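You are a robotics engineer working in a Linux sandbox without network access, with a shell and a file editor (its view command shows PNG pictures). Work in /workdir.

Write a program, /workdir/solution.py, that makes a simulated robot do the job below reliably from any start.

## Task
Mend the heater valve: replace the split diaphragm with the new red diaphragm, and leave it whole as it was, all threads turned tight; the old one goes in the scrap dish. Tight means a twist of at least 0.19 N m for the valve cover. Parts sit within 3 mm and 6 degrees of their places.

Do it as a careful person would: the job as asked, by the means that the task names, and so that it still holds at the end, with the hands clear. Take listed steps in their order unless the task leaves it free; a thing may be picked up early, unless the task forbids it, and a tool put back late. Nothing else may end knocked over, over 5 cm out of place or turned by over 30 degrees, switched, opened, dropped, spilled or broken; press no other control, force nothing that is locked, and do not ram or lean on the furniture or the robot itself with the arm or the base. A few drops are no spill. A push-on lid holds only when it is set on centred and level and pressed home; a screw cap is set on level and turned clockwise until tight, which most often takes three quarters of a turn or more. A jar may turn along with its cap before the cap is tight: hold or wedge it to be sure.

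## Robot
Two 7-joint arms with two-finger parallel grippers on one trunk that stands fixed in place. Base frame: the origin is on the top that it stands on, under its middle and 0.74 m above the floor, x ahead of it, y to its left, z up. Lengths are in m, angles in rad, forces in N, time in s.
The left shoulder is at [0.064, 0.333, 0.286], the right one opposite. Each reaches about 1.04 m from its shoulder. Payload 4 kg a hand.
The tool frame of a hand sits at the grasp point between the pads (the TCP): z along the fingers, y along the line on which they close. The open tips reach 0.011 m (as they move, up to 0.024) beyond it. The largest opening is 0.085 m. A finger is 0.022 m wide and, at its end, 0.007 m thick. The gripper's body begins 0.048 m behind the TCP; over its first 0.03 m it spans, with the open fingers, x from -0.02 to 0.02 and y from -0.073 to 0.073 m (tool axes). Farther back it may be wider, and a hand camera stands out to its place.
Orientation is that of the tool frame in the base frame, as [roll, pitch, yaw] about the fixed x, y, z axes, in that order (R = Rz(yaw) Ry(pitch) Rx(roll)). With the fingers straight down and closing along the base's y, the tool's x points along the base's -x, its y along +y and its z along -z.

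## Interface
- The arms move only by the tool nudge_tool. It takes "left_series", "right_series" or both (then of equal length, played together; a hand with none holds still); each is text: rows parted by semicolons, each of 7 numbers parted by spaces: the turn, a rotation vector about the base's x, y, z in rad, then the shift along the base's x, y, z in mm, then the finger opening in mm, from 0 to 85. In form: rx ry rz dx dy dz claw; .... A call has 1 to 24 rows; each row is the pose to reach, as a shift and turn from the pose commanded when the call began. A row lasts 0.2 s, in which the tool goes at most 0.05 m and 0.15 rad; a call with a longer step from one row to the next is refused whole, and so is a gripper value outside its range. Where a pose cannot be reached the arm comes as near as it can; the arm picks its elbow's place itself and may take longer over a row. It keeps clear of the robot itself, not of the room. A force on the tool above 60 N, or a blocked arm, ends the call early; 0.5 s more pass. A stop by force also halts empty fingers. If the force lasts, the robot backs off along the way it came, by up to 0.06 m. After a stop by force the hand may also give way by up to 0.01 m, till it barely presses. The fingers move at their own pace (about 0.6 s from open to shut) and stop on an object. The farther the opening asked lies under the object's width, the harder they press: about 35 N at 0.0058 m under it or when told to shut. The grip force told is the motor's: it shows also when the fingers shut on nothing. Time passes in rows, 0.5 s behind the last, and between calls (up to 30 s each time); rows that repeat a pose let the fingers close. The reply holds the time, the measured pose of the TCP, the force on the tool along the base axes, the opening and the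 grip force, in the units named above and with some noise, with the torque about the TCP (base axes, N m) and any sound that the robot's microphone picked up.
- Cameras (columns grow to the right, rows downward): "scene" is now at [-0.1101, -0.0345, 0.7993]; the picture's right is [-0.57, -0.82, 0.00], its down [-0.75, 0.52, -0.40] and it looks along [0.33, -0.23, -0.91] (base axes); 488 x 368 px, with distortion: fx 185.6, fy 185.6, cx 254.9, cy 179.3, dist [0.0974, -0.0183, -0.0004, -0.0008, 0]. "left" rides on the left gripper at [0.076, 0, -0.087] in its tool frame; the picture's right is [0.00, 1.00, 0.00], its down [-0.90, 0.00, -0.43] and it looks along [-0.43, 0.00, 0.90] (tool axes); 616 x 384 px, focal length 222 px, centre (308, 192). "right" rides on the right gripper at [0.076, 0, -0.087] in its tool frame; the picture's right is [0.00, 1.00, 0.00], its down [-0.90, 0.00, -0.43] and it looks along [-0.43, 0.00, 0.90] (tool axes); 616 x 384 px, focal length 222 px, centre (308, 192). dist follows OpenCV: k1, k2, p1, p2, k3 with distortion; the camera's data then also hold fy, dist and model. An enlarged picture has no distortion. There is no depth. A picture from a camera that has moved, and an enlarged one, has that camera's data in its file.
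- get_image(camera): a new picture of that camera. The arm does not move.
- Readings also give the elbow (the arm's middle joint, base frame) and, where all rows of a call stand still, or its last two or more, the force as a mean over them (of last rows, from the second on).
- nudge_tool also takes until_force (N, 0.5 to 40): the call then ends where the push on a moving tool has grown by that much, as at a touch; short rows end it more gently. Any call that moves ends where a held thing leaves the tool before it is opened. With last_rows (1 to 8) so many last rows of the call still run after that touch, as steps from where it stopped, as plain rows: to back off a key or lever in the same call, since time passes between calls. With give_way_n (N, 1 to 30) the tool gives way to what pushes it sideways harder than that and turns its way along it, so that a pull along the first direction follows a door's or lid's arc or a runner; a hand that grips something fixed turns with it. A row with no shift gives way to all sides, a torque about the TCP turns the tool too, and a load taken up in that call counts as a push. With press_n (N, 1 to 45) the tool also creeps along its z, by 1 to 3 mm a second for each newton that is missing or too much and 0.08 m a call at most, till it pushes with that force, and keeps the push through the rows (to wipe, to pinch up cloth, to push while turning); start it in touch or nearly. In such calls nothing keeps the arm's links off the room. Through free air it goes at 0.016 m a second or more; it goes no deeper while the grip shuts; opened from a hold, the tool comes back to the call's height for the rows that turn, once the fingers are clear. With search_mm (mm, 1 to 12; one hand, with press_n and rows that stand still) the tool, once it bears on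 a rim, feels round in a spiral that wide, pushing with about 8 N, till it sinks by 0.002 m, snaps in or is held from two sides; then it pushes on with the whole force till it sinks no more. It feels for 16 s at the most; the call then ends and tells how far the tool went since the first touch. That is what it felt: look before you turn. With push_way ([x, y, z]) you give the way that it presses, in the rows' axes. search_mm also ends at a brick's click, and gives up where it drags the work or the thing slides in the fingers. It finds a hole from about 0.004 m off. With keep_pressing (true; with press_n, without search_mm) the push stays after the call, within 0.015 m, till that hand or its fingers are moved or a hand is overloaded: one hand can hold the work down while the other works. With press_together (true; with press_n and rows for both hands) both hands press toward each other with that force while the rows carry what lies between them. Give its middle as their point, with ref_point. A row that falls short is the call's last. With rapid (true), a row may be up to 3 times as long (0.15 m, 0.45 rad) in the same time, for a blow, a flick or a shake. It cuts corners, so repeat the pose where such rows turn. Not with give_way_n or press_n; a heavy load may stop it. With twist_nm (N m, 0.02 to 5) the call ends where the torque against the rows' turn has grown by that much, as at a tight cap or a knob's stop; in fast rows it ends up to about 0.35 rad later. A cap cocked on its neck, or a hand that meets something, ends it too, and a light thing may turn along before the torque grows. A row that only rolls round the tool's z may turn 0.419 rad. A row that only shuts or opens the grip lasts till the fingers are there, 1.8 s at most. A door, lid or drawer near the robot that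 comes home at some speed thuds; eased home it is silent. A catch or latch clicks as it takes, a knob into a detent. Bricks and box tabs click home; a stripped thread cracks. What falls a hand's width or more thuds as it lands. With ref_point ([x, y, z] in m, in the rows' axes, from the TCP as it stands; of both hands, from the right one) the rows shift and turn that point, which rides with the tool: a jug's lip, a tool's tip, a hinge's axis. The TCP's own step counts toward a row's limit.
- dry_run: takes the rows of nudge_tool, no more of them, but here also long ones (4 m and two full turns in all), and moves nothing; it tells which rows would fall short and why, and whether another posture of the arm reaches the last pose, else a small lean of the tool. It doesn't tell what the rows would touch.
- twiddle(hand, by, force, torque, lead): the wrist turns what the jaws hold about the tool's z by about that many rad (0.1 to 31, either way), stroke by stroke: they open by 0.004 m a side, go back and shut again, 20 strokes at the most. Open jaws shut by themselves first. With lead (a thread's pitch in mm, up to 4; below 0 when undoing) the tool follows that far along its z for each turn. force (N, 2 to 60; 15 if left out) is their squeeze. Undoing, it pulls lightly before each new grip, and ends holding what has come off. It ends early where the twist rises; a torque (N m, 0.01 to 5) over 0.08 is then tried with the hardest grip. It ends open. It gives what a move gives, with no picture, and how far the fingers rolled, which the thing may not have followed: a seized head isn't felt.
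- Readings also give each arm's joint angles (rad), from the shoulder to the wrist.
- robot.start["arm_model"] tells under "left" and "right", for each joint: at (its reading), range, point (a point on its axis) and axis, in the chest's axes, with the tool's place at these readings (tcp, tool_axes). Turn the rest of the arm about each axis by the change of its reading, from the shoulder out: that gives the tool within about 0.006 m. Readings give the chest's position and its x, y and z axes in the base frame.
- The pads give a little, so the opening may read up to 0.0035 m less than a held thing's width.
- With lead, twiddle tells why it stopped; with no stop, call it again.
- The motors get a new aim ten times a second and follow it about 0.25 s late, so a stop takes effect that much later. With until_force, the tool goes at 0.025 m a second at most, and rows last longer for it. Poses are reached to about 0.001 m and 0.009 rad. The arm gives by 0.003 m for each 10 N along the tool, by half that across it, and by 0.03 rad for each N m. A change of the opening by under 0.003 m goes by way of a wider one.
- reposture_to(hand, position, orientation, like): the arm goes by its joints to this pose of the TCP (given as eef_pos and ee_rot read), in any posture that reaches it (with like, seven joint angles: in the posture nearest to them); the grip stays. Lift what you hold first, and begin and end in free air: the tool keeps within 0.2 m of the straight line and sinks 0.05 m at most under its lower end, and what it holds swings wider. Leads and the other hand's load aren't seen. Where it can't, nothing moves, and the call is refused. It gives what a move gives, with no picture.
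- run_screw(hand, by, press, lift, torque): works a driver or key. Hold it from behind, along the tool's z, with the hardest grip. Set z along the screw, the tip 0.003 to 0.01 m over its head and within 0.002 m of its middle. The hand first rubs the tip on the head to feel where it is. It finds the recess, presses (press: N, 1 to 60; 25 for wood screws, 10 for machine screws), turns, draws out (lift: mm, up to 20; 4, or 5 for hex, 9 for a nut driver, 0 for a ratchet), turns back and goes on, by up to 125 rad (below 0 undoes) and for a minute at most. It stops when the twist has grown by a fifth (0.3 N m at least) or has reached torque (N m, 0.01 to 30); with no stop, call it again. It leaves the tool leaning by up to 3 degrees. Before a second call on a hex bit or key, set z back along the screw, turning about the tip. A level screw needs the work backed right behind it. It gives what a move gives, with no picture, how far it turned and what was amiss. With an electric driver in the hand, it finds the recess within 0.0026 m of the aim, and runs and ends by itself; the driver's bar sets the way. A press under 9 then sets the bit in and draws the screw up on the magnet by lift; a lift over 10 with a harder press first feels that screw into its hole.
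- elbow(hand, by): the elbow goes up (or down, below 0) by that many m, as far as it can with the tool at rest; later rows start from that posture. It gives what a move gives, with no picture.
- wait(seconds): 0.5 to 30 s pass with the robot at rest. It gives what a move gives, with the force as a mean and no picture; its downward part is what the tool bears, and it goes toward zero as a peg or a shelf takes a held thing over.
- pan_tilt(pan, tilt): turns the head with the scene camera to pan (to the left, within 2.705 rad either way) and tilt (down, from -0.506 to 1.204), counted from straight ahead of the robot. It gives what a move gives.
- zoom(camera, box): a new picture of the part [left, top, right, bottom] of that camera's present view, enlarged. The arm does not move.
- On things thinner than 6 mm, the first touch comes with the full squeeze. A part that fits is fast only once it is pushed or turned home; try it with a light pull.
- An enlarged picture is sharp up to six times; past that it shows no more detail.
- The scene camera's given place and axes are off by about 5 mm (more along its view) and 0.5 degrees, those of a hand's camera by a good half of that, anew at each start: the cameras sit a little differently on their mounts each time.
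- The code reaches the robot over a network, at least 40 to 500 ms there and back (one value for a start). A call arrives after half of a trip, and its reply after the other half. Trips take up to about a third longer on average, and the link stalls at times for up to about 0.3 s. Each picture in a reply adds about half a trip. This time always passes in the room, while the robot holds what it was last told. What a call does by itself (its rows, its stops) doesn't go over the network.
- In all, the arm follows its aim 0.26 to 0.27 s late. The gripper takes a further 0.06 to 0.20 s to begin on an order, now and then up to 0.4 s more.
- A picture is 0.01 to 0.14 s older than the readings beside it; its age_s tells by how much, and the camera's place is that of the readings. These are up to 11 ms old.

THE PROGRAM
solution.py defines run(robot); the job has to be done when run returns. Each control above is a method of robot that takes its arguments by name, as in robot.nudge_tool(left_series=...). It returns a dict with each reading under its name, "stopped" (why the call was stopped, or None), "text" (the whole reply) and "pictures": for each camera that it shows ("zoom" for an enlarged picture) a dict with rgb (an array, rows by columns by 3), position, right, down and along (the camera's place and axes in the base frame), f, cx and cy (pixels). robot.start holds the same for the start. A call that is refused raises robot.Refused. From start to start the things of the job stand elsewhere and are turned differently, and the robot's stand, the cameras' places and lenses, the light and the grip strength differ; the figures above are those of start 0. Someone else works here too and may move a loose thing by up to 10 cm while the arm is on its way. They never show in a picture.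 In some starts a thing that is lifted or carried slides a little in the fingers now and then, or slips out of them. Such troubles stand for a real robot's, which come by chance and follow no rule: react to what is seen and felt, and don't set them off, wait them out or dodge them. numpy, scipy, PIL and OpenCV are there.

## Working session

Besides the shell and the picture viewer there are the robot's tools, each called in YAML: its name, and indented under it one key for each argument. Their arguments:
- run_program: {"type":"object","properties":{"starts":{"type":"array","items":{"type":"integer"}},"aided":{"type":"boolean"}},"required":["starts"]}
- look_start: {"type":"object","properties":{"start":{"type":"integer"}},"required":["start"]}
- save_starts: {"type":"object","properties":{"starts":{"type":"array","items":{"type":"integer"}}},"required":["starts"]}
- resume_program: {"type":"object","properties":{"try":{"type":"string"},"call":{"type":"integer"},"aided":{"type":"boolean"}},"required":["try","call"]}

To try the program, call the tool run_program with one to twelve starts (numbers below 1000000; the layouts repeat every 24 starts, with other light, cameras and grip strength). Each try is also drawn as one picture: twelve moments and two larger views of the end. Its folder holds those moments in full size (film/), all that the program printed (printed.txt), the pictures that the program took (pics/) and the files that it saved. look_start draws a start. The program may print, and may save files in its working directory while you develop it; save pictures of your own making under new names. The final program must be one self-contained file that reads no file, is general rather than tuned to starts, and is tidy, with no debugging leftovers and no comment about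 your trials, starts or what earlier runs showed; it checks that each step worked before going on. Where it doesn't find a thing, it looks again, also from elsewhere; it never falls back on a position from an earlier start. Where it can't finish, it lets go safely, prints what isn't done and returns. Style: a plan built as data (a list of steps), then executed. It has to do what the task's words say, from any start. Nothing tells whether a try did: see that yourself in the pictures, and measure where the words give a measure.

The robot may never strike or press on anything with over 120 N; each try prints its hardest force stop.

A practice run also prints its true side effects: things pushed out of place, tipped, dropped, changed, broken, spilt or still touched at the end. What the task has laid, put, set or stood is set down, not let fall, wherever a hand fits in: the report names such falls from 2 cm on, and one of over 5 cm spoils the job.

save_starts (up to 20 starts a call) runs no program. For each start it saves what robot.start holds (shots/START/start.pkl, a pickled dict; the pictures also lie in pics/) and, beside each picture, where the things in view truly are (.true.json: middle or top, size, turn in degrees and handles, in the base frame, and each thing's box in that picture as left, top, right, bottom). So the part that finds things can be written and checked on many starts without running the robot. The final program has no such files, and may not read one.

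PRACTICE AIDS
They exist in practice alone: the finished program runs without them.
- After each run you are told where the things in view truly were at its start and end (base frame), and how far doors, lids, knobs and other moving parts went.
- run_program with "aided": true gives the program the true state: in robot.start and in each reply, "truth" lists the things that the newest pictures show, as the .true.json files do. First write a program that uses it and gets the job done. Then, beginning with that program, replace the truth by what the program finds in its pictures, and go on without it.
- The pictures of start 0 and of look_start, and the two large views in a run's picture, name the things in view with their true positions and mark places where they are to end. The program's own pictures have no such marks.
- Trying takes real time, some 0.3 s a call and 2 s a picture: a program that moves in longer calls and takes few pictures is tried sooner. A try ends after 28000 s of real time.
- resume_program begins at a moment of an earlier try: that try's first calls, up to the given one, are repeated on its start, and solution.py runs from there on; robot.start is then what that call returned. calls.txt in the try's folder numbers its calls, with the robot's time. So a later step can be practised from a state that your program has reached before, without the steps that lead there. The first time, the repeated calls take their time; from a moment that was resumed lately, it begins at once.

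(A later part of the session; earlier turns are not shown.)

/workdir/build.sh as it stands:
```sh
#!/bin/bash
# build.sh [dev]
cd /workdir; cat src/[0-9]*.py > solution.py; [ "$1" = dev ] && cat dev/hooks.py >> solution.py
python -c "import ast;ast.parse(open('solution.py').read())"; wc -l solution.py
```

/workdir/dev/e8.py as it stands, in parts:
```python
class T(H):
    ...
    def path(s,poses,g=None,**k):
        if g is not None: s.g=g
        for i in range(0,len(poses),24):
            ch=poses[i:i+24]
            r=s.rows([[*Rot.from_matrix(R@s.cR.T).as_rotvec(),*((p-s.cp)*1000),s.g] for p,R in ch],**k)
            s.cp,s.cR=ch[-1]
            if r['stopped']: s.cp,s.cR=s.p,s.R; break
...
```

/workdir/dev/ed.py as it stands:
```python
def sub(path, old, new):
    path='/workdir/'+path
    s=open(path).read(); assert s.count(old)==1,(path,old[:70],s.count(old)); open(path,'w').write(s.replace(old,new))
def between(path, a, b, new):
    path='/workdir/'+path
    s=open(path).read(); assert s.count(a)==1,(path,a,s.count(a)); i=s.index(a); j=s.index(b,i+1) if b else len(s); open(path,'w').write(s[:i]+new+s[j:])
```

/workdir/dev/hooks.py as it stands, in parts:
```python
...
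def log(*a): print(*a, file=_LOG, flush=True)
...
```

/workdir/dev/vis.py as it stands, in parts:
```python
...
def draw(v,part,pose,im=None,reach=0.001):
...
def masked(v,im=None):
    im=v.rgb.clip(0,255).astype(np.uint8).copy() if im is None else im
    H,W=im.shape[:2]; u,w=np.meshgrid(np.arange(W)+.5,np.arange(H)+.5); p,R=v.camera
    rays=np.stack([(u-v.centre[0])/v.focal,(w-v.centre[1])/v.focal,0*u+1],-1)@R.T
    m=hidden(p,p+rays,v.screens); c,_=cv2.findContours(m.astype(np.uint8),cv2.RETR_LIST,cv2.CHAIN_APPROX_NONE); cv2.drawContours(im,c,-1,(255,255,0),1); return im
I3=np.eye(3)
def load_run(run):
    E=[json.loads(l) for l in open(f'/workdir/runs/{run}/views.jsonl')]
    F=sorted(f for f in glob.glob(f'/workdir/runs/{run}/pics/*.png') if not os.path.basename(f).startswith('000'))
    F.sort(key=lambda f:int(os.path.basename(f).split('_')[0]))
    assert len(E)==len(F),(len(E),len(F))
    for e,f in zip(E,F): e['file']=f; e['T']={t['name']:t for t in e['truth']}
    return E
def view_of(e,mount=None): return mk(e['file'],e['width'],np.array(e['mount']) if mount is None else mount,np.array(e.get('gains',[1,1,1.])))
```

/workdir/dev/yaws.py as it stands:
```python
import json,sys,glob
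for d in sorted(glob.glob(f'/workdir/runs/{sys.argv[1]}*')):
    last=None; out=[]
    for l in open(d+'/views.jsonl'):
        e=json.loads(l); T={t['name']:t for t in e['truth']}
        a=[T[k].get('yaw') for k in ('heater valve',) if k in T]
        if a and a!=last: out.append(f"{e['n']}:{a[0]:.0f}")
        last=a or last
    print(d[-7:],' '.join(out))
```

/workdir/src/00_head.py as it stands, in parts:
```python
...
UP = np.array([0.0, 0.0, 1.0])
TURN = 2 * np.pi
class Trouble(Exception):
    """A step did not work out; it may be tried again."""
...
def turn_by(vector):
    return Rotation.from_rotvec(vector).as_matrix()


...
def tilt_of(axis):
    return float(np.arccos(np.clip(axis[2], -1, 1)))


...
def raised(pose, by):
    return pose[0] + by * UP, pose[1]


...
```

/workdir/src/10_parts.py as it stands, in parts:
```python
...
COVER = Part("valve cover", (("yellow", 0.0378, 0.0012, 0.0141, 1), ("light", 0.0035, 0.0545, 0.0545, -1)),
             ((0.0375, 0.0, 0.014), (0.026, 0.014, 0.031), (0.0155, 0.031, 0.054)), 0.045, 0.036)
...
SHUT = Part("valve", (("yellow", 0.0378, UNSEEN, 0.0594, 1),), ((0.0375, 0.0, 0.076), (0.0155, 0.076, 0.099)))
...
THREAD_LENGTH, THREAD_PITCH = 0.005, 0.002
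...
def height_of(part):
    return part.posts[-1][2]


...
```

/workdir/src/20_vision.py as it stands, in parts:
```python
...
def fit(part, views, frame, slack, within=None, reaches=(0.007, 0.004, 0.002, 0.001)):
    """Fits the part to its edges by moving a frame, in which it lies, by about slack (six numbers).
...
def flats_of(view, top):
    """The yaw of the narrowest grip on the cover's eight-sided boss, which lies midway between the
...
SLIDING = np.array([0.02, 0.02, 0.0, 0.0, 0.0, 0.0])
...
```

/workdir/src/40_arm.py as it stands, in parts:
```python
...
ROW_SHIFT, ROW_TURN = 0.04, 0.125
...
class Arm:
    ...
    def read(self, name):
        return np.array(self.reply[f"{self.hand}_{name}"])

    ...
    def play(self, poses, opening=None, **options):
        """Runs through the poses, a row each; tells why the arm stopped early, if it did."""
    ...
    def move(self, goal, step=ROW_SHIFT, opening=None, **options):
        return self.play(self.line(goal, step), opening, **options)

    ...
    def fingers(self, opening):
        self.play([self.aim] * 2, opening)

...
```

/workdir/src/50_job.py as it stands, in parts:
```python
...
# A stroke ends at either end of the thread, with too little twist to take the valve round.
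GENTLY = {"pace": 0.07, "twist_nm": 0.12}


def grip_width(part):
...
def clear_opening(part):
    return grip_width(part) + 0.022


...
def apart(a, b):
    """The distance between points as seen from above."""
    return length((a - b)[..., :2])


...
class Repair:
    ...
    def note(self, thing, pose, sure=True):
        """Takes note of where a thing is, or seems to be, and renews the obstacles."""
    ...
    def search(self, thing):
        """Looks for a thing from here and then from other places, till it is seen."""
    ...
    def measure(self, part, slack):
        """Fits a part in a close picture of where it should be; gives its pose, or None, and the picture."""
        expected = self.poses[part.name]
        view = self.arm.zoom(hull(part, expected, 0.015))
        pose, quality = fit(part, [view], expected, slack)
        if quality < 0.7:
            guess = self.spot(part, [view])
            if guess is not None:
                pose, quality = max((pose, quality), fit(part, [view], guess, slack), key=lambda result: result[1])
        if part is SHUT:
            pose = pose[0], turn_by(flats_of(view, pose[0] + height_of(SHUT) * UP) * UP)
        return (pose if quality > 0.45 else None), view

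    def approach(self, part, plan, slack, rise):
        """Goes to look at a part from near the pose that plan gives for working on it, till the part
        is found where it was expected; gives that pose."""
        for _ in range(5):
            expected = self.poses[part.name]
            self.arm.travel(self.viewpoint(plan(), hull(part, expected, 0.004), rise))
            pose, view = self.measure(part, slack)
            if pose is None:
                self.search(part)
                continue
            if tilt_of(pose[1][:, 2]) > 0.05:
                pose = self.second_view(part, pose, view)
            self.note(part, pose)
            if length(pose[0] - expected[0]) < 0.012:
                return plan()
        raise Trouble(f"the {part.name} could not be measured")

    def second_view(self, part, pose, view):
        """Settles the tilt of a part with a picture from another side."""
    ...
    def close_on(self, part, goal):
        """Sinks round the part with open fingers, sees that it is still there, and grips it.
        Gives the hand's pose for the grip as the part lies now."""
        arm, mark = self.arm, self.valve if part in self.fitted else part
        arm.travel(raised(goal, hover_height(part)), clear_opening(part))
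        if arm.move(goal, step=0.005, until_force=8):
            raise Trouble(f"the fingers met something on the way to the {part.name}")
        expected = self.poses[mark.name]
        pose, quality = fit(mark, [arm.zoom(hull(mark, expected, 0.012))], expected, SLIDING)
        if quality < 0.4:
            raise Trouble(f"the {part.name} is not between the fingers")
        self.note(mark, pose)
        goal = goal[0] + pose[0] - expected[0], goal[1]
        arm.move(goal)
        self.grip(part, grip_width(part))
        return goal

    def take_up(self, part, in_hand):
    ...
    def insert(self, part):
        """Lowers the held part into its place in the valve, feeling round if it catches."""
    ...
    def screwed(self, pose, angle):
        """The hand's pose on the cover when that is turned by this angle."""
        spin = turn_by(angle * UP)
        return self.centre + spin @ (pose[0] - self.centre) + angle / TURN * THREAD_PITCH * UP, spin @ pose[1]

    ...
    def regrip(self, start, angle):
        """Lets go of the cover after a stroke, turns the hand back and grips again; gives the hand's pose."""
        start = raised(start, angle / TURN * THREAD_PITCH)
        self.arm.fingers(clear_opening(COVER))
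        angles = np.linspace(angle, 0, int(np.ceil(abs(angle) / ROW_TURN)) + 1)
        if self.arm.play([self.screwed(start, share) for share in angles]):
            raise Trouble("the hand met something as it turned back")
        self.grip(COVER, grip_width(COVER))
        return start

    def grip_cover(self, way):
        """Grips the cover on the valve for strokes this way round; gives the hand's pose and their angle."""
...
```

```bash
cd /workdir && python dev/yaws.py 040; awk '/== screw the cover tight/{f=1} /== see that/{f=0} f' runs/040_start331/log.txt | sed "s/'push_way': \[0, 0, -1\]//; s/ q\[.*\] / /; s/nudge //" | cut -c1-170 | grep -v "^ *[0-9]* r x2 \|x14  t" | awk '/twist [0-9-]/{printf " %s\n",$0;next}{printf "\n%s",$0}' | grep -v '^$'
```

```text
tart331 5:-105 81:-103 148:-104 172:-105 248:-123 276:-126
tart332 4:137 84:140 199:139
tart335 5:-169
== screw the cover tight
  197 r x11  t399.8 p[249.4, -363.9, 157.0] y45 l9.8 F[-0.3, 0.0, -0.1] M[0.0, 0.03, 0.03]  w0.052 g0.0 
  198 zoom right
    fit valve  q1.00 at[247.1, -365.5, 5.2] tilt0.0 err[1.1, -0.5, 5.2] T0 
  199 r x5  t401.8 p[250.4, -364.1, 158.8] y15 l19.8 F[0.4, 0.7, 0.8] M[-0.01, 0.01, -0.01]  w0.0531 g0.1 
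  200 r x10 {'until_force': 8} t404.4 p[250.1, -364.6, 109.5] y15 l19.8 F[0.4, 1.1, 0.3] M[0.01, 0.02, 0.03]  w0.0531 g0.0 
  201 zoom right
    fit valve  q0.68 at[249.7, -364.6, 5.2] tilt0.0 err[3.7, 0.4, 5.2] T0 
  202 r x1  t405.6 p[253.2, -363.9, 109.7] y15 l19.8 F[-0.2, 0.7, 0.4] M[-0.03, 0.01, 0.0]  w0.0531 g0.1 
  204 r x24 {'twist_nm': 0.12, 'press_n': 6, } t414.1 p[247.1, -368.4, 109.7] y-75 l20.1 F[-7.5, -5.0, 4.9] M[-0.02, -0.03, 0.1]  w0.0305 g43.6 
  208 r x24 {'twist_nm': 0.12, 'press_n': 6, } t426.8 p[246.5, -368.7, 109.3] y-74 l20.2 F[-8.8, -3.0, 7.7] M[0.0, 0.04, 0.11]  w0.0301 g44.0 
  212 r x24 {'twist_nm': 0.12, 'press_n': 6, } t441.2 p[246.3, -367.9, 110.5] y-75 l20.2 F[-8.4, -3.1, 4.0] M[0.01, 0.03, 0.07]  w0.0302 g43.9 
  216 r x24 {'twist_nm': 0.12, 'press_n': 6, } t454.5 p[245.9, -367.3, 109.1] y-74 l20.2 F[-9.1, -4.2, 6.1] M[0.0, 0.01, 0.08]  w0.0303 g43.8 
  220 r x24 {'twist_nm': 0.12, 'press_n': 6, } t468.5 p[246.0, -367.1, 109.2] y-74 l20.1 F[-8.7, -2.8, 7.1] M[-0.04, -0.02, 0.08]  w0.0304 g44.2 
  224 r x24 {'twist_nm': 0.12, 'press_n': 6, } t481.8 p[246.0, -366.3, 108.9] y-74 l20.4 F[-8.6, -3.4, 5.3] M[0.12, -0.11, 0.09]  w0.0308 g43.9 
  228 r x24 {'twist_nm': 0.12, 'press_n': 6, } t493.4 p[250.0, -368.6, 108.1] y-45 l20.0 F[-0.7, -1.4, -0.1] M[0.06, -0.09, -0.01]  w0.0306 g43.6 STOP stopped in row 18 (
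  229 r x4 {'press_n': 16, } t494.8 p[249.9, -368.8, 108.0] y-47 l20.0 F[-1.1, 1.2, 15.5] M[0.01, 0.04, 0.07]  w0.0306 g44.0      twist 0.066
  230 r x4 {'press_n': 16, } t496.2 p[249.8, -368.9, 108.0] y-48 l20.1 F[-1.9, 0.7, 15.8] M[-0.01, 0.02, 0.02]  w0.0306 g43.6      twist 0.012
  231 r x4 {'press_n': 16, } t497.6 p[249.6, -369.1, 108.0] y-50 l20.1 F[-3.2, -1.9, 15.6] M[0.0, 0.01, 0.08]  w0.0306 g44.0      twist 0.066
  232 r x4 {'press_n': 16, } t499.1 p[249.5, -369.3, 107.7] y-51 l20.1 F[-2.0, -2.6, 15.6] M[0.04, 0.02, 0.08]  w0.0306 g43.7      twist 0.071
  233 r x4 {'press_n': 16, } t500.5 p[249.4, -369.5, 107.7] y-53 l20.1 F[-1.1, -2.3, 14.5] M[0.0, 0.03, 0.06]  w0.0306 g43.6      twist 0.055
  234 r x4 {'press_n': 16, } t501.9 p[249.2, -369.6, 107.7] y-54 l20.1 F[-2.3, -3.4, 15.0] M[-0.01, -0.01, 0.1]  w0.0306 g43.6      twist 0.09
  235 r x4 {'press_n': 16, } t503.3 p[249.1, -369.8, 107.7] y-56 l20.1 F[-2.3, -4.0, 15.1] M[-0.01, 0.07, 0.1]  w0.0306 g43.6      twist 0.091
  236 r x4 {'press_n': 16, } t504.8 p[248.8, -370.0, 107.9] y-57 l20.2 F[-2.3, -2.4, 16.1] M[0.02, 0.01, 0.07]  w0.0306 g43.5      twist 0.06
  237 r x4 {'press_n': 16, } t506.2 p[248.6, -370.1, 107.9] y-58 l20.1 F[-2.3, -2.8, 14.9] M[0.2, -0.06, 0.07]  w0.0306 g43.7      twist 0.06
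  238 r x4 {'press_n': 16, } t507.6 p[248.4, -370.2, 107.9] y-60 l20.1 F[-4.9, -5.6, 14.6] M[0.02, 0.02, 0.09]  w0.0306 g43.8      twist 0.07
  239 r x4 {'press_n': 16, } t509.1 p[248.3, -370.3, 107.9] y-61 l20.1 F[-3.9, -4.9, 15.1] M[0.04, 0.03, 0.03]  w0.0306 g44.3      twist 0.015
  240 r x4 {'press_n': 16, } t510.5 p[248.3, -370.1, 107.7] y-63 l20.2 F[-4.8, -6.3, 15.5] M[0.06, 0.05, 0.11]  w0.0306 g44.2      twist 0.093
  241 r x4 {'press_n': 16, } t511.9 p[248.1, -370.2, 107.7] y-64 l20.2 F[-4.3, -5.3, 16.5] M[0.03, 0.06, 0.11]  w0.0306 g44.0      twist 0.095
  242 r x4 {'press_n': 16, } t513.3 p[247.9, -370.3, 107.7] y-66 l20.2 F[-6.2, -5.0, 16.2] M[0.03, -0.01, 0.09]  w0.0306 g43.6      twist 0.064
  243 r x4 {'press_n': 16, } t514.8 p[247.5, -370.6, 107.7] y-67 l20.1 F[-6.1, -4.5, 16.5] M[-0.05, -0.04, 0.1]  w0.0306 g43.9      twist 0.073
  244 r x4 {'press_n': 16, } t516.2 p[247.3, -370.6, 107.7] y-68 l20.1 F[-6.9, -5.5, 16.0] M[0.03, 0.0, 0.1]  w0.0306 g44.4      twist 0.072
!! Trouble('the cover does not get tight') ['screw_on_cover', 'tighten']
  246 r x7  t520.3 p[249.0, -369.0, 170.2] y-68 l20.0 F[0.2, 0.2, 0.0] M[0.01, -0.03, 0.0]  w0.0531 g0.1 
== screw the cover tight
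  247 r x13  t523.6 p[253.1, -363.4, 158.2] y15 l20.1 F[0.1, -0.9, 1.0] M[0.0, 0.04, 0.03]  w0.0531 g0.1 
  248 zoom right
    fit valve  q0.72 at[245.5, -363.3, 1.7] tilt0.0 err[1.5, -1.3, 1.7] T0 
  250 r x10 {'until_force': 8} t527.8 p[247.9, -362.6, 107.2] y22 l20.1 F[0.6, -0.5, 0.5] M[-0.03, 0.01, -0.01]  w0.0531 g0.0 
  251 zoom right
    fit valve  q0.77 at[247.5, -361.7, 1.7] tilt0.0 err[3.5, 0.3, 1.7] T0 
  252 r x1  t529.0 p[250.1, -360.6, 107.7] y22 l20.0 F[0.1, -1.0, 0.2] M[-0.01, 0.01, 0.0]  w0.0531 g0.2 
  254 r x24 {'twist_nm': 0.12, 'press_n': 6, } t536.6 p[245.9, -366.0, 106.8] y-68 l19.9 F[-7.2, -5.1, 5.7] M[0.08, -0.12, 0.09]  w0.0306 g43.5 
  258 r x24 {'twist_nm': 0.12, 'press_n': 6, } t548.8 p[245.7, -365.2, 107.0] y-68 l20.1 F[-7.2, -3.7, 6.4] M[0.04, -0.07, 0.05]  w0.0305 g43.8 
  262 r x24 {'twist_nm': 0.12, 'press_n': 6, } t561.7 p[245.7, -364.6, 106.4] y-68 l20.1 F[-6.1, -3.5, 7.8] M[-0.03, -0.07, 0.11]  w0.0304 g43.7 
  266 r x24 {'twist_nm': 0.12, 'press_n': 6, } t570.0 p[249.8, -359.7, 106.3] y8 l20.1 F[-0.3, -0.7, 1.5] M[0.0, 0.03, -0.18]  w0.0307 g43.4 STOP stopped in row 6 (right 
  267 r x4 {'press_n': 16, } t571.4 p[249.8, -359.7, 106.3] y8 l20.2 F[-1.8, 0.3, 15.7] M[-0.01, 0.03, 0.23]  w0.0307 g44.0      twist 0.234
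  268 r x4 {'press_n': 16, } t572.9 p[249.8, -359.9, 106.3] y6 l20.2 F[-1.0, 0.1, 14.8] M[0.03, -0.02, 0.26]  w0.0307 g43.6      twist 0.262
  269 r x4 {'press_n': 16, } t574.3 p[249.9, -360.1, 106.3] y5 l20.2 F[-0.5, 0.3, 15.6] M[0.03, 0.01, 0.27]  w0.0307 g44.0      twist 0.272
  270 r x4 {'press_n': 16, } t575.7 p[249.9, -360.2, 106.3] y4 l20.2 F[-0.4, -0.8, 15.1] M[0.04, 0.0, 0.27]  w0.0307 g43.9      twist 0.269
  271 r x4 {'press_n': 16, } t577.1 p[250.0, -360.6, 106.4] y2 l20.2 F[-1.9, 0.6, 15.8] M[0.02, 0.0, 0.25]  w0.0307 g44.3      twist 0.254
  272 r x4 {'press_n': 16, } t578.5 p[250.0, -360.8, 106.4] y1 l20.2 F[-0.5, 0.2, 14.7] M[-0.01, -0.02, 0.33]  w0.0307 g43.9      twist 0.331
  274 r x5  t581.8 p[250.1, -360.0, 149.1] y0 l20.2 F[0.1, 0.5, 0.4] M[0.01, -0.02, -0.01]  w0.053 g0.1 
  275 r x1  t582.7 p[249.9, -360.0, 148.8] y0 l20.3 F[0.0, -0.5, -0.4] M[-0.03, 0.04, 0.0]  w0.053 g0.1 
  276 zoom right
    fit valve  q0.81 at[245.0, -361.7, 0.4] tilt0.0 err[1.0, -0.7, 0.4] T0 
```

```bash
cd /workdir && for s in 332 335; do echo "--- $s"; grep -B7 "does not sit right" runs/040_start$s/log.txt | sed "s/ q\[.*\] / /" | cut -c1-190; done; grep -B7 "is not between" runs/040_start335/log.txt | sed "s/ q\[.*\] / /" | cut -c1-190
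```

```text
--- 332
    lower 0.041999999999999996 -> 0.0506149031575673 0.0s
  197 nudge l x2  t384.8 p[315.0, 246.8, 106.8] y-8 l0.5 F[-1.1, 0.6, 0.2] M[0.02, -0.01, 0.01]  w0.0541 g0.1 
  198 nudge l x5  t386.4 p[317.3, 247.4, 155.5] y-8 l0.5 F[0.2, -0.1, 0.2] M[-0.03, 0.0, 0.01]  w0.0541 g0.2 
  199 zoom left
    fit valve cover  q0.65 at[313.9, 247.3, 49.6] tilt5.6 err[-0.1, 1.3, -0.4] T0 
    spot valve cover -> [310.0, 250.0, 45.0] 0.1s
    fit valve cover  q0.65 at[313.9, 247.3, 49.7] tilt5.6 err[-0.1, 1.3, -0.3] T0 
!! Trouble('the valve cover does not sit right') ['fit_in']
--- 335
  211 nudge l x24 {'until_force': 3} t430.4 p[316.9, 226.3, 129.0] y-135 l0.5 F[-0.1, -0.2, -0.9] M[-0.02, -0.02, -0.03] foot[318.4, 227.1, 66.8] w0.0303 g22.6 
  212 nudge l x12 {'until_force': 3} t433.1 p[317.0, 225.6, 112.1] y-135 l0.5 F[0.1, 0.5, -2.3] M[-0.05, 0.01, 0.01] foot[318.4, 226.4, 49.9] w0.0303 g22.9 STOP stopped in row 10 (left hand)
    lower 0.041999999999999996 -> 0.04988867733172699 0.0s
  213 nudge l x2  t434.6 p[317.1, 225.6, 112.1] y-135 l0.5 F[-0.9, -0.1, -0.7] M[-0.01, 0.03, 0.03]  w0.052 g0.1 
  214 nudge l x5  t436.3 p[317.3, 226.2, 160.7] y-135 l0.5 F[0.1, 0.4, -0.3] M[0.03, -0.01, 0.0]  w0.052 g0.1 
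  215 zoom left
    fit valve cover  q0.71 at[318.9, 227.0, 49.8] tilt5.1 err[0.9, 1.0, -0.2] T0 
!! Trouble('the valve cover does not sit right') ['fit_in']
  131 zoom left
    fit red diaphragm  q1.00 at[413.4, 108.9, 0.5] tilt1.7 err[0.4, -0.1, 0.5] T0 
  132 nudge l x1  t290.4 p[414.8, 108.7, 72.1] y-37 l-1.5 F[0.2, 0.2, 0.0] M[0.01, 0.03, -0.01]  w0.0353 g0.1 
  133 nudge l x1  t291.3 p[412.7, 109.7, 71.5] y-37 l-1.6 F[-0.7, -0.8, 0.2] M[-0.02, 0.03, 0.02]  w0.0353 g0.1 
  134 nudge l x9 {'until_force': 8} t293.8 p[411.8, 109.6, 31.7] y-37 l-1.6 F[-0.4, -0.3, -0.5] M[0.01, -0.03, 0.01]  w0.0353 g0.0 
  135 zoom left
    fit red diaphragm  q0.00 at[413.4, 108.9, 0.5] tilt1.7 err[26.4, 46.9, 0.5] T0 
!! Trouble('the red diaphragm is not between the fingers') ['fit_in', 'pick_up', 'close_on']
```

```bash
cd /workdir && cat > /tmp/d.py <<'E'
import sys; sys.path.insert(0,'/workdir/dev')
from vis import *
from PIL import Image
ims=[]
for run,ns in(('040_start331',(198,201,248,251)),('035_start203',(209,212))):
  for e in load_run(run):
    if e['n'] in ns:
        v=view_of(e); z=0.0052 if e['n']<240 else 0.0017
        c=np.array(e['T']['heater valve']['centre'])*[1,1,0] if e['T'] else np.array([0.2331,0.3063,0])
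        p,q=fit(SHUT,[v],(c+z*UP,I3),SLIDING); print(e['n'],(p[0]-c)*1000,q)
        ims.append(masked(v,draw(v,SHUT,(c+z*UP,I3),reach=0.004)))
Image.fromarray(np.vstack([np.hstack(ims[k:k+2]) for k in (0,2,4)])).save('/tmp/m.png')
E
python /tmp/d.py
```

```text
198 [ 1.1397 -0.461   5.2   ] 1.0
201 [ 3.0667 -0.0037  5.2   ] 0.631578947368421
248 [ 1.4875 -1.2567  1.7   ] 0.717948717948718
251 [3.0692 0.0801 1.7   ] 0.7297297297297297
209 [0.261  0.2481 5.2   ] 0.9117647058823529
212 [2.3327 1.2525 5.2   ] 0.8571428571428571
```

View /tmp/m.png

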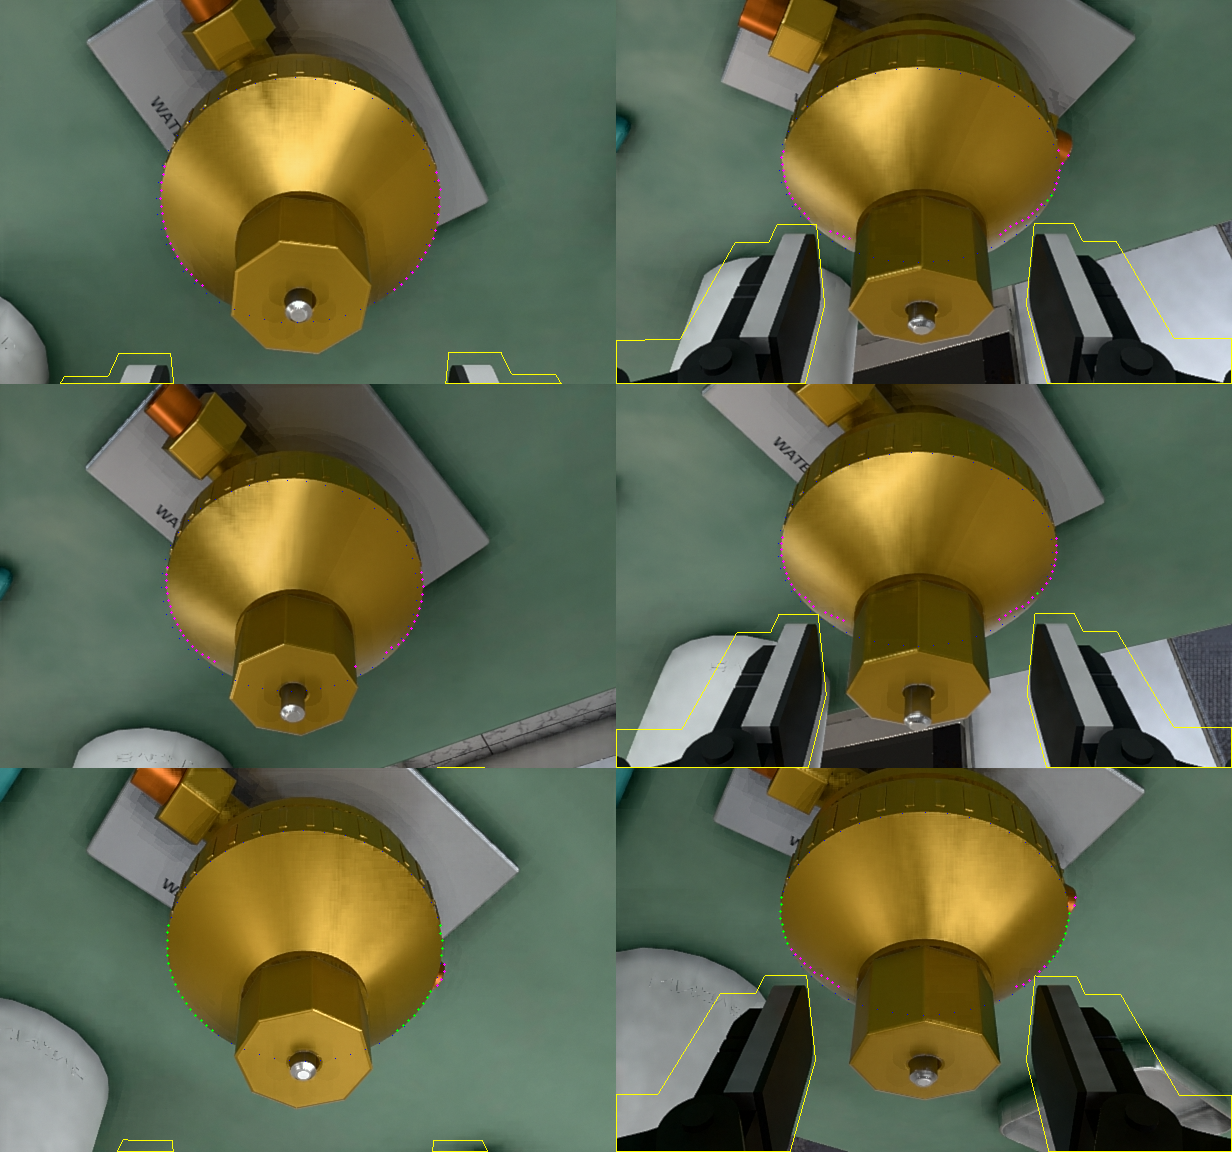

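```bash
cd /workdir && cat > /tmp/h.py <<'E'
import re,glob,numpy as np
R=[]
for d in sorted(glob.glob('runs/03[23460]_*')+glob.glob('runs/040_*')):
    L=open(d+'/log.txt').read().split('\n'); sec=''; prev=None
    for i,l in enumerate(L):
        if l.startswith('=='): sec=l; prev=None
        m=re.match(r'\s+fit valve  q(\S+) .* err(\[.*?\])',l)
        if m and 'screw' in sec:
            e=np.array(eval(m[2]))[:2]
            if "'until_force': 8" in L[i-2] and prev is not None:
                lean=float(re.search(r' l(-?[\d.]+) F',L[i-2])[1]); R.append((lean,np.linalg.norm(prev),np.linalg.norm(e),np.linalg.norm(e-prev),np.linalg.norm(e+prev)/2))
            prev=e
R=np.array(R)
for lo,hi in((-30,-5),(-5,5),(5,15),(15,25),(25,40)):
    r=R[(R[:,0]>lo)&(R[:,0]<=hi)]
    if len(r): print(lo,hi,len(r),'high/close/diff/mean: mean',r[:,1:].mean(0).round(2),'max',r[:,1:].max(0).round(2))
E
python /tmp/h.py
```

```text
-5 5 49 high/close/diff/mean: mean [0.97 1.03 0.27 0.99] max [2.06 1.94 0.71 2.  ]
5 15 9 high/close/diff/mean: mean [0.87 1.1  0.46 0.97] max [1.61 1.6  0.86 1.59]
15 25 26 high/close/diff/mean: mean [1.03 1.69 1.16 1.29] max [2.56 4.86 3.28 3.68]
25 40 5 high/close/diff/mean: mean [0.64 0.77 0.4  0.67] max [0.9  1.22 0.94 0.92]
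```

```bash
cd /workdir && cat > /tmp/e.py <<'E'
import sys; sys.path.insert(0,'/workdir/dev')
from ed import *
J='src/50_job.py'
sub(J,'''            raise Trouble(f"the {part.name} is not between the fingers")
        self.note(mark, pose)
        goal = goal[0] + pose[0] - expected[0], goal[1]
        arm.move(goal)
''','''            raise Trouble(f"the {part.name} is not between the fingers")
        # Seen from this low, the far side of the shut valve mirrors the room: only a plain shift counts.
        if mark is not SHUT or apart(pose[0], expected[0]) > 0.005:
            self.note(mark, pose)
            goal = goal[0] + pose[0] - expected[0], goal[1]
        arm.move(goal)
''')
sub(J,'''        """Lets go of the cover after a stroke, turns the hand back and grips again; gives the hand's pose."""
        start = raised(start, angle / TURN * THREAD_PITCH)
        self.arm.fingers(clear_opening(COVER))
        angles = np.linspace(angle, 0, int(np.ceil(abs(angle) / ROW_TURN)) + 1)
        if self.arm.play([self.screwed(start, share) for share in angles]):
''','''        """Lets go of the cover after a stroke, turns the hand back and grips again; gives the hand's pose.
        A stroke round a wrong centre ends with a push from the side, by which the centre is corrected."""
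        arm, (place, axes) = self.arm, self.poses["valve"]
        shift = SHIFT_PER_NEWTON * (arm.force - arm.force @ turn_by(angle * UP))
        self.note(SHUT, (place + shift, axes))
        start = raised((start[0] + shift, start[1]), angle / TURN * THREAD_PITCH)
        arm.fingers(clear_opening(COVER))
        angles = np.linspace(angle, 0, int(np.ceil(abs(angle) / ROW_TURN)) + 1)
        if arm.play([self.screwed(start, share) for share in angles]):
''')
sub(J,'''GENTLY = {"pace": 0.07, "twist_nm": 0.12}
''','''GENTLY = {"pace": 0.07, "twist_nm": 0.12}
SHIFT_PER_NEWTON = 0.0001
''')
sub(J,'''        if part is SHUT:
            pose = pose[0], turn_by(flats_of(view, pose[0] + height_of(SHUT) * UP) * UP)
        return (pose if quality > 0.45 else None), view
''','''        if quality <= 0.45:
            return None, view
        if part is SHUT:
            pose = pose[0], turn_by(flats_of(view, pose[0] + height_of(SHUT) * UP) * UP)
        elif tilt_of(pose[1][:, 2]) > 0.05:
            pose = self.second_view(part, pose, view)
        return pose, view
''')
sub(J,'''            pose, view = self.measure(part, slack)
            if pose is None:
                self.search(part)
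                continue
            if tilt_of(pose[1][:, 2]) > 0.05:
                pose = self.second_view(part, pose, view)
''','''            pose, _ = self.measure(part, slack)
            if pose is None:
                self.search(part)
                continue
''')
E
python /tmp/e.py && ./build.sh dev
```

```text
1770 solution.py
```

run_program:
  starts: [331,203,332,335,91,78,209,320]
  aided: true

```text
start 331: the program ran to its end; ended at 569 s after 264 calls; force stops 0; side effects: none; picture: runs/041_start331/film.png
truly, at the start (base frame, m): heater valve middle [0.247, -0.363, 0.028], turned -105.0 degrees; red diaphragm middle [0.401, -0.276, 0.009], turned 150.0 degrees; valve cover middle [0.247, -0.363, 0.072], turned -105.0 degrees; scrap top [0.384, -0.491, 0.004], turned -68.0 degrees; scrap dish middle [0.384, -0.491, 0.01], turned -68.0 degrees; heater valve leaflet middle [0.452, -0.087, 0.133], turned -47.0 degrees
truly, at the end (base frame, m): heater valve middle [0.246, -0.365, 0.028], turned -104.0 degrees; valve cover middle [0.246, -0.365, 0.072], turned -60.0 degrees; split diaphragm middle [0.386, -0.493, 0.013], turned -110.0 degrees; scrap top [0.384, -0.491, 0.004], turned -68.0 degrees; scrap dish middle [0.384, -0.491, 0.01], turned -68.0 degrees; heater valve leaflet middle [0.452, -0.087, 0.133], turned -47.0 degrees
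The valve is mended.

start 203: the program ran to its end; ended at 569 s after 273 calls; force stops 0; side effects: none; picture: runs/041_start203/film.png
truly, at the start (base frame, m): heater valve middle [0.229, 0.304, 0.028], turned -88.0 degrees; red diaphragm middle [0.235, 0.481, 0.017], turned 39.0 degrees; valve cover middle [0.229, 0.304, 0.072], turned -88.0 degrees; scrap top [0.13, 0.079, 0.004], turned -96.0 degrees; heater valve leaflet middle [0.43, 0.277, 0.133], turned -84.0 degrees; scrap dish middle [0.13, 0.079, 0.01], turned -96.0 degrees; repair mat middle [0.175, 0.49, 0.004], turned -90.0 degrees
truly, at the end (base frame, m): heater valve middle [0.231, 0.307, 0.028], turned -88.0 degrees; valve cover middle [0.231, 0.307, 0.072], turned -115.0 degrees; split diaphragm middle [0.133, 0.078, 0.013], turned -125.0 degrees; scrap top [0.13, 0.079, 0.004], turned -96.0 degrees; scrap dish middle [0.13, 0.079, 0.01], turned -96.0 degrees; heater valve leaflet middle [0.43, 0.277, 0.133], turned -84.0 degrees
The valve is mended.

start 332: the program ran to its end; ended at 587 s after 299 calls; force stops 0; side effects: none; picture: runs/041_start332/film.png
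truly, at the start (base frame, m): heater valve middle [0.315, 0.245, 0.028], turned 137.0 degrees; red diaphragm middle [0.267, 0.119, 0.009], turned 108.0 degrees; push pin middle [0.315, 0.245, 0.081], turned 137.0 degrees; valve cover middle [0.315, 0.245, 0.072], turned 137.0 degrees; scrap top [0.134, 0.156, 0.004], turned -178.0 degrees; heater valve leaflet middle [0.366, -0.109, 0.133], turned 178.0 degrees; repair mat middle [0.558, 0.254, 0.004], turned 178.0 degrees; scrap dish middle [0.134, 0.156, 0.01], turned -178.0 degrees
truly, at the end (base frame, m): heater valve middle [0.315, 0.246, 0.028], turned 137.0 degrees; valve cover middle [0.315, 0.246, 0.072], turned -166.0 degrees; split diaphragm middle [0.137, 0.158, 0.013], turned 54.0 degrees; scrap top [0.134, 0.156, 0.004], turned -178.0 degrees; scrap dish middle [0.134, 0.156, 0.01], turned -178.0 degrees; heater valve leaflet middle [0.366, -0.109, 0.133], turned 178.0 degrees
fit the red diaphragm: the red diaphragm does not sit right
The valve is mended.

start 335: the program ran to its end; ended at 566 s after 269 calls; force stops 0; side effects: none; picture: runs/041_start335/film.png
truly, at the start (base frame, m): heater valve middle [0.319, 0.227, 0.028], turned -169.0 degrees; red diaphragm middle [0.413, 0.109, 0.009], turned 146.0 degrees; push pin middle [0.319, 0.227, 0.081], turned -169.0 degrees; valve cover middle [0.319, 0.227, 0.072], turned -169.0 degrees; scrap top [0.138, 0.199, 0.004], turned 173.0 degrees; heater valve leaflet middle [0.346, -0.095, 0.133], turned 176.0 degrees; repair mat middle [0.556, 0.212, 0.004], turned -161.0 degrees; scrap dish middle [0.138, 0.199, 0.01], turned 173.0 degrees
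truly, at the end (base frame, m): heater valve middle [0.318, 0.225, 0.028], turned -170.0 degrees; valve cover middle [0.318, 0.225, 0.072], turned -113.0 degrees; split diaphragm middle [0.138, 0.198, 0.013], turned 116.0 degrees; scrap top [0.138, 0.199, 0.004], turned 173.0 degrees; scrap dish middle [0.138, 0.199, 0.01], turned 173.0 degrees; heater valve leaflet middle [0.346, -0.095, 0.133], turned 176.0 degrees
The valve is mended.

start 91: the program ran to its end; ended at 520 s after 292 calls; force stops 0; side effects: none; picture: runs/041_start91/film.png
truly, at the start (base frame, m): heater valve middle [0.247, -0.363, 0.028], turned -105.0 degrees; red diaphragm middle [0.401, -0.276, 0.009], turned 150.0 degrees; push pin middle [0.247, -0.363, 0.081], turned -105.0 degrees; valve cover middle [0.247, -0.363, 0.072], turned -105.0 degrees; scrap top [0.384, -0.491, 0.004], turned -68.0 degrees; heater valve leaflet middle [0.452, -0.087, 0.133], turned -47.0 degrees; scrap dish middle [0.384, -0.491, 0.01], turned -68.0 degrees
truly, at the end (base frame, m): heater valve middle [0.247, -0.362, 0.028], turned -104.0 degrees; red diaphragm middle [0.244, -0.362, 0.062], turned 72.0 degrees; push pin middle [0.229, -0.507, 0.028], turned -138.0 degrees; valve cover middle [0.288, -0.209, 0.027], turned 157.0 degrees; split diaphragm middle [0.385, -0.49, 0.013], turned -142.0 degrees; scrap top [0.384, -0.491, 0.004], turned -68.0 degrees; scrap dish middle [0.384, -0.491, 0.01], turned -68.0 degrees; heater valve leaflet middle [0.452, -0.087, 0.133], turned -47.0 degrees
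fit the push pin: the push pin is not between the fingers
fit the push pin: the push pin does not go in
fit the push pin: the valve could not be measured
fit the push pin: the valve could not be measured
fit the push pin: the valve could not be measured
fit the push pin: the valve could not be measured
fit the push pin: the valve could not be measured
fit the push pin: the valve could not be measured
Not done: fit the push pin; set the cover on; screw the cover tight; see that the split diaphragm is still in the dish; take the hand clear

start 78: the program ran to its end; ended at 671 s after 297 calls; force stops 0; side effects: none; picture: runs/041_start78/film.png
truly, at the start (base frame, m): heater valve middle [0.268, 0.286, 0.028], turned -134.0 degrees; red diaphragm middle [0.192, 0.424, 0.017], turned -80.0 degrees; push pin middle [0.268, 0.286, 0.081], turned -134.0 degrees; valve cover middle [0.268, 0.286, 0.072], turned -134.0 degrees; scrap top [0.203, 0.078, 0.004], turned -84.0 degrees; scrap dish middle [0.203, 0.078, 0.01], turned -84.0 degrees; heater valve leaflet middle [0.455, 0.28, 0.133], turned -90.0 degrees; repair mat middle [0.202, 0.511, 0.004], turned -82.0 degrees
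truly, at the end (base frame, m): heater valve middle [0.268, 0.286, 0.028], turned -135.0 degrees; valve cover middle [0.268, 0.286, 0.072], turned -82.0 degrees; split diaphragm middle [0.205, 0.079, 0.013], turned 152.0 degrees; scrap top [0.203, 0.078, 0.004], turned -84.0 degrees; scrap dish middle [0.203, 0.078, 0.01], turned -84.0 degrees; heater valve leaflet middle [0.455, 0.28, 0.133], turned -90.0 degrees
fit the push pin: the push pin is not between the fingers
fit the push pin: the push pin slipped out of the fingers
The valve is mended.

start 209: the program ran to its end; ended at 564 s after 262 calls; force stops 0; side effects: none; picture: runs/041_start209/film.png
truly, at the start (base frame, m): heater valve middle [0.314, 0.179, 0.028], turned 156.0 degrees; red diaphragm middle [0.491, 0.057, 0.014], turned -39.0 degrees; push pin middle [0.314, 0.179, 0.081], turned 156.0 degrees; valve cover middle [0.314, 0.179, 0.072], turned 156.0 degrees; scrap top [0.128, 0.139, 0.004], turned 157.0 degrees; heater valve leaflet middle [0.334, -0.104, 0.133], turned 177.0 degrees; repair mat middle [0.58, 0.139, 0.004], turned 160.0 degrees; scrap dish middle [0.128, 0.139, 0.01], turned 157.0 degrees
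truly, at the end (base frame, m): heater valve middle [0.315, 0.18, 0.028], turned 156.0 degrees; push pin middle [0.315, 0.18, 0.081], turned 149.0 degrees; valve cover middle [0.315, 0.18, 0.072], turned -143.0 degrees; split diaphragm middle [0.127, 0.138, 0.013], turned 79.0 degrees; scrap top [0.128, 0.139, 0.004], turned 157.0 degrees; scrap dish middle [0.128, 0.139, 0.01], turned 157.0 degrees; heater valve leaflet middle [0.334, -0.104, 0.133], turned 177.0 degrees
The valve is mended.

start 320: the program ran to its end; ended at 541 s after 266 calls; force stops 0; side effects: none; picture: runs/041_start320/film.png
truly, at the start (base frame, m): heater valve middle [0.279, 0.282, 0.028], turned -90.0 degrees; red diaphragm middle [0.165, 0.333, 0.009], turned 32.0 degrees; push pin middle [0.279, 0.282, 0.081], turned -90.0 degrees; valve cover middle [0.279, 0.282, 0.072], turned -90.0 degrees; scrap top [0.125, 0.087, 0.004], turned -87.0 degrees; heater valve leaflet middle [0.446, 0.206, 0.133], turned -91.0 degrees; scrap dish middle [0.125, 0.087, 0.01], turned -87.0 degrees; repair mat middle [0.188, 0.507, 0.004], turned -99.0 degrees
truly, at the end (base frame, m): heater valve middle [0.279, 0.282, 0.028], turned -90.0 degrees; valve cover middle [0.279, 0.282, 0.072], turned -75.0 degrees; split diaphragm middle [0.127, 0.084, 0.013], turned -172.0 degrees; scrap top [0.125, 0.087, 0.004], turned -87.0 degrees; scrap dish middle [0.125, 0.087, 0.01], turned -87.0 degrees; heater valve leaflet middle [0.446, 0.206, 0.133], turned -91.0 degrees
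The valve is mended.
```

```bash
cd /workdir; ls runs | tail -20; cat runs/041_start91/printed.txt | head -100; wc -l runs/041_start91/log.txt; ls runs/041_start91
```

```text
039_start327
039_start328
039_start329
039_start330
039_start331
039_start332
039_start333
039_start334
039_start335
040_start331
040_start332
040_start335
041_start203
041_start209
041_start320
041_start331
041_start332
041_start335
041_start78
041_start91
fit the push pin: the push pin is not between the fingers
fit the push pin: the push pin does not go in
fit the push pin: the valve could not be measured
fit the push pin: the valve could not be measured
fit the push pin: the valve could not be measured
fit the push pin: the valve could not be measured
fit the push pin: the valve could not be measured
fit the push pin: the valve could not be measured
Not done: fit the push pin; set the cover on; screw the cover tight; see that the split diaphragm is still in the dish; take the hand clear
510 runs/041_start91/log.txt
calls.txt
film
film.png
log.txt
pics
printed.txt
solution.py
views.jsonl
```

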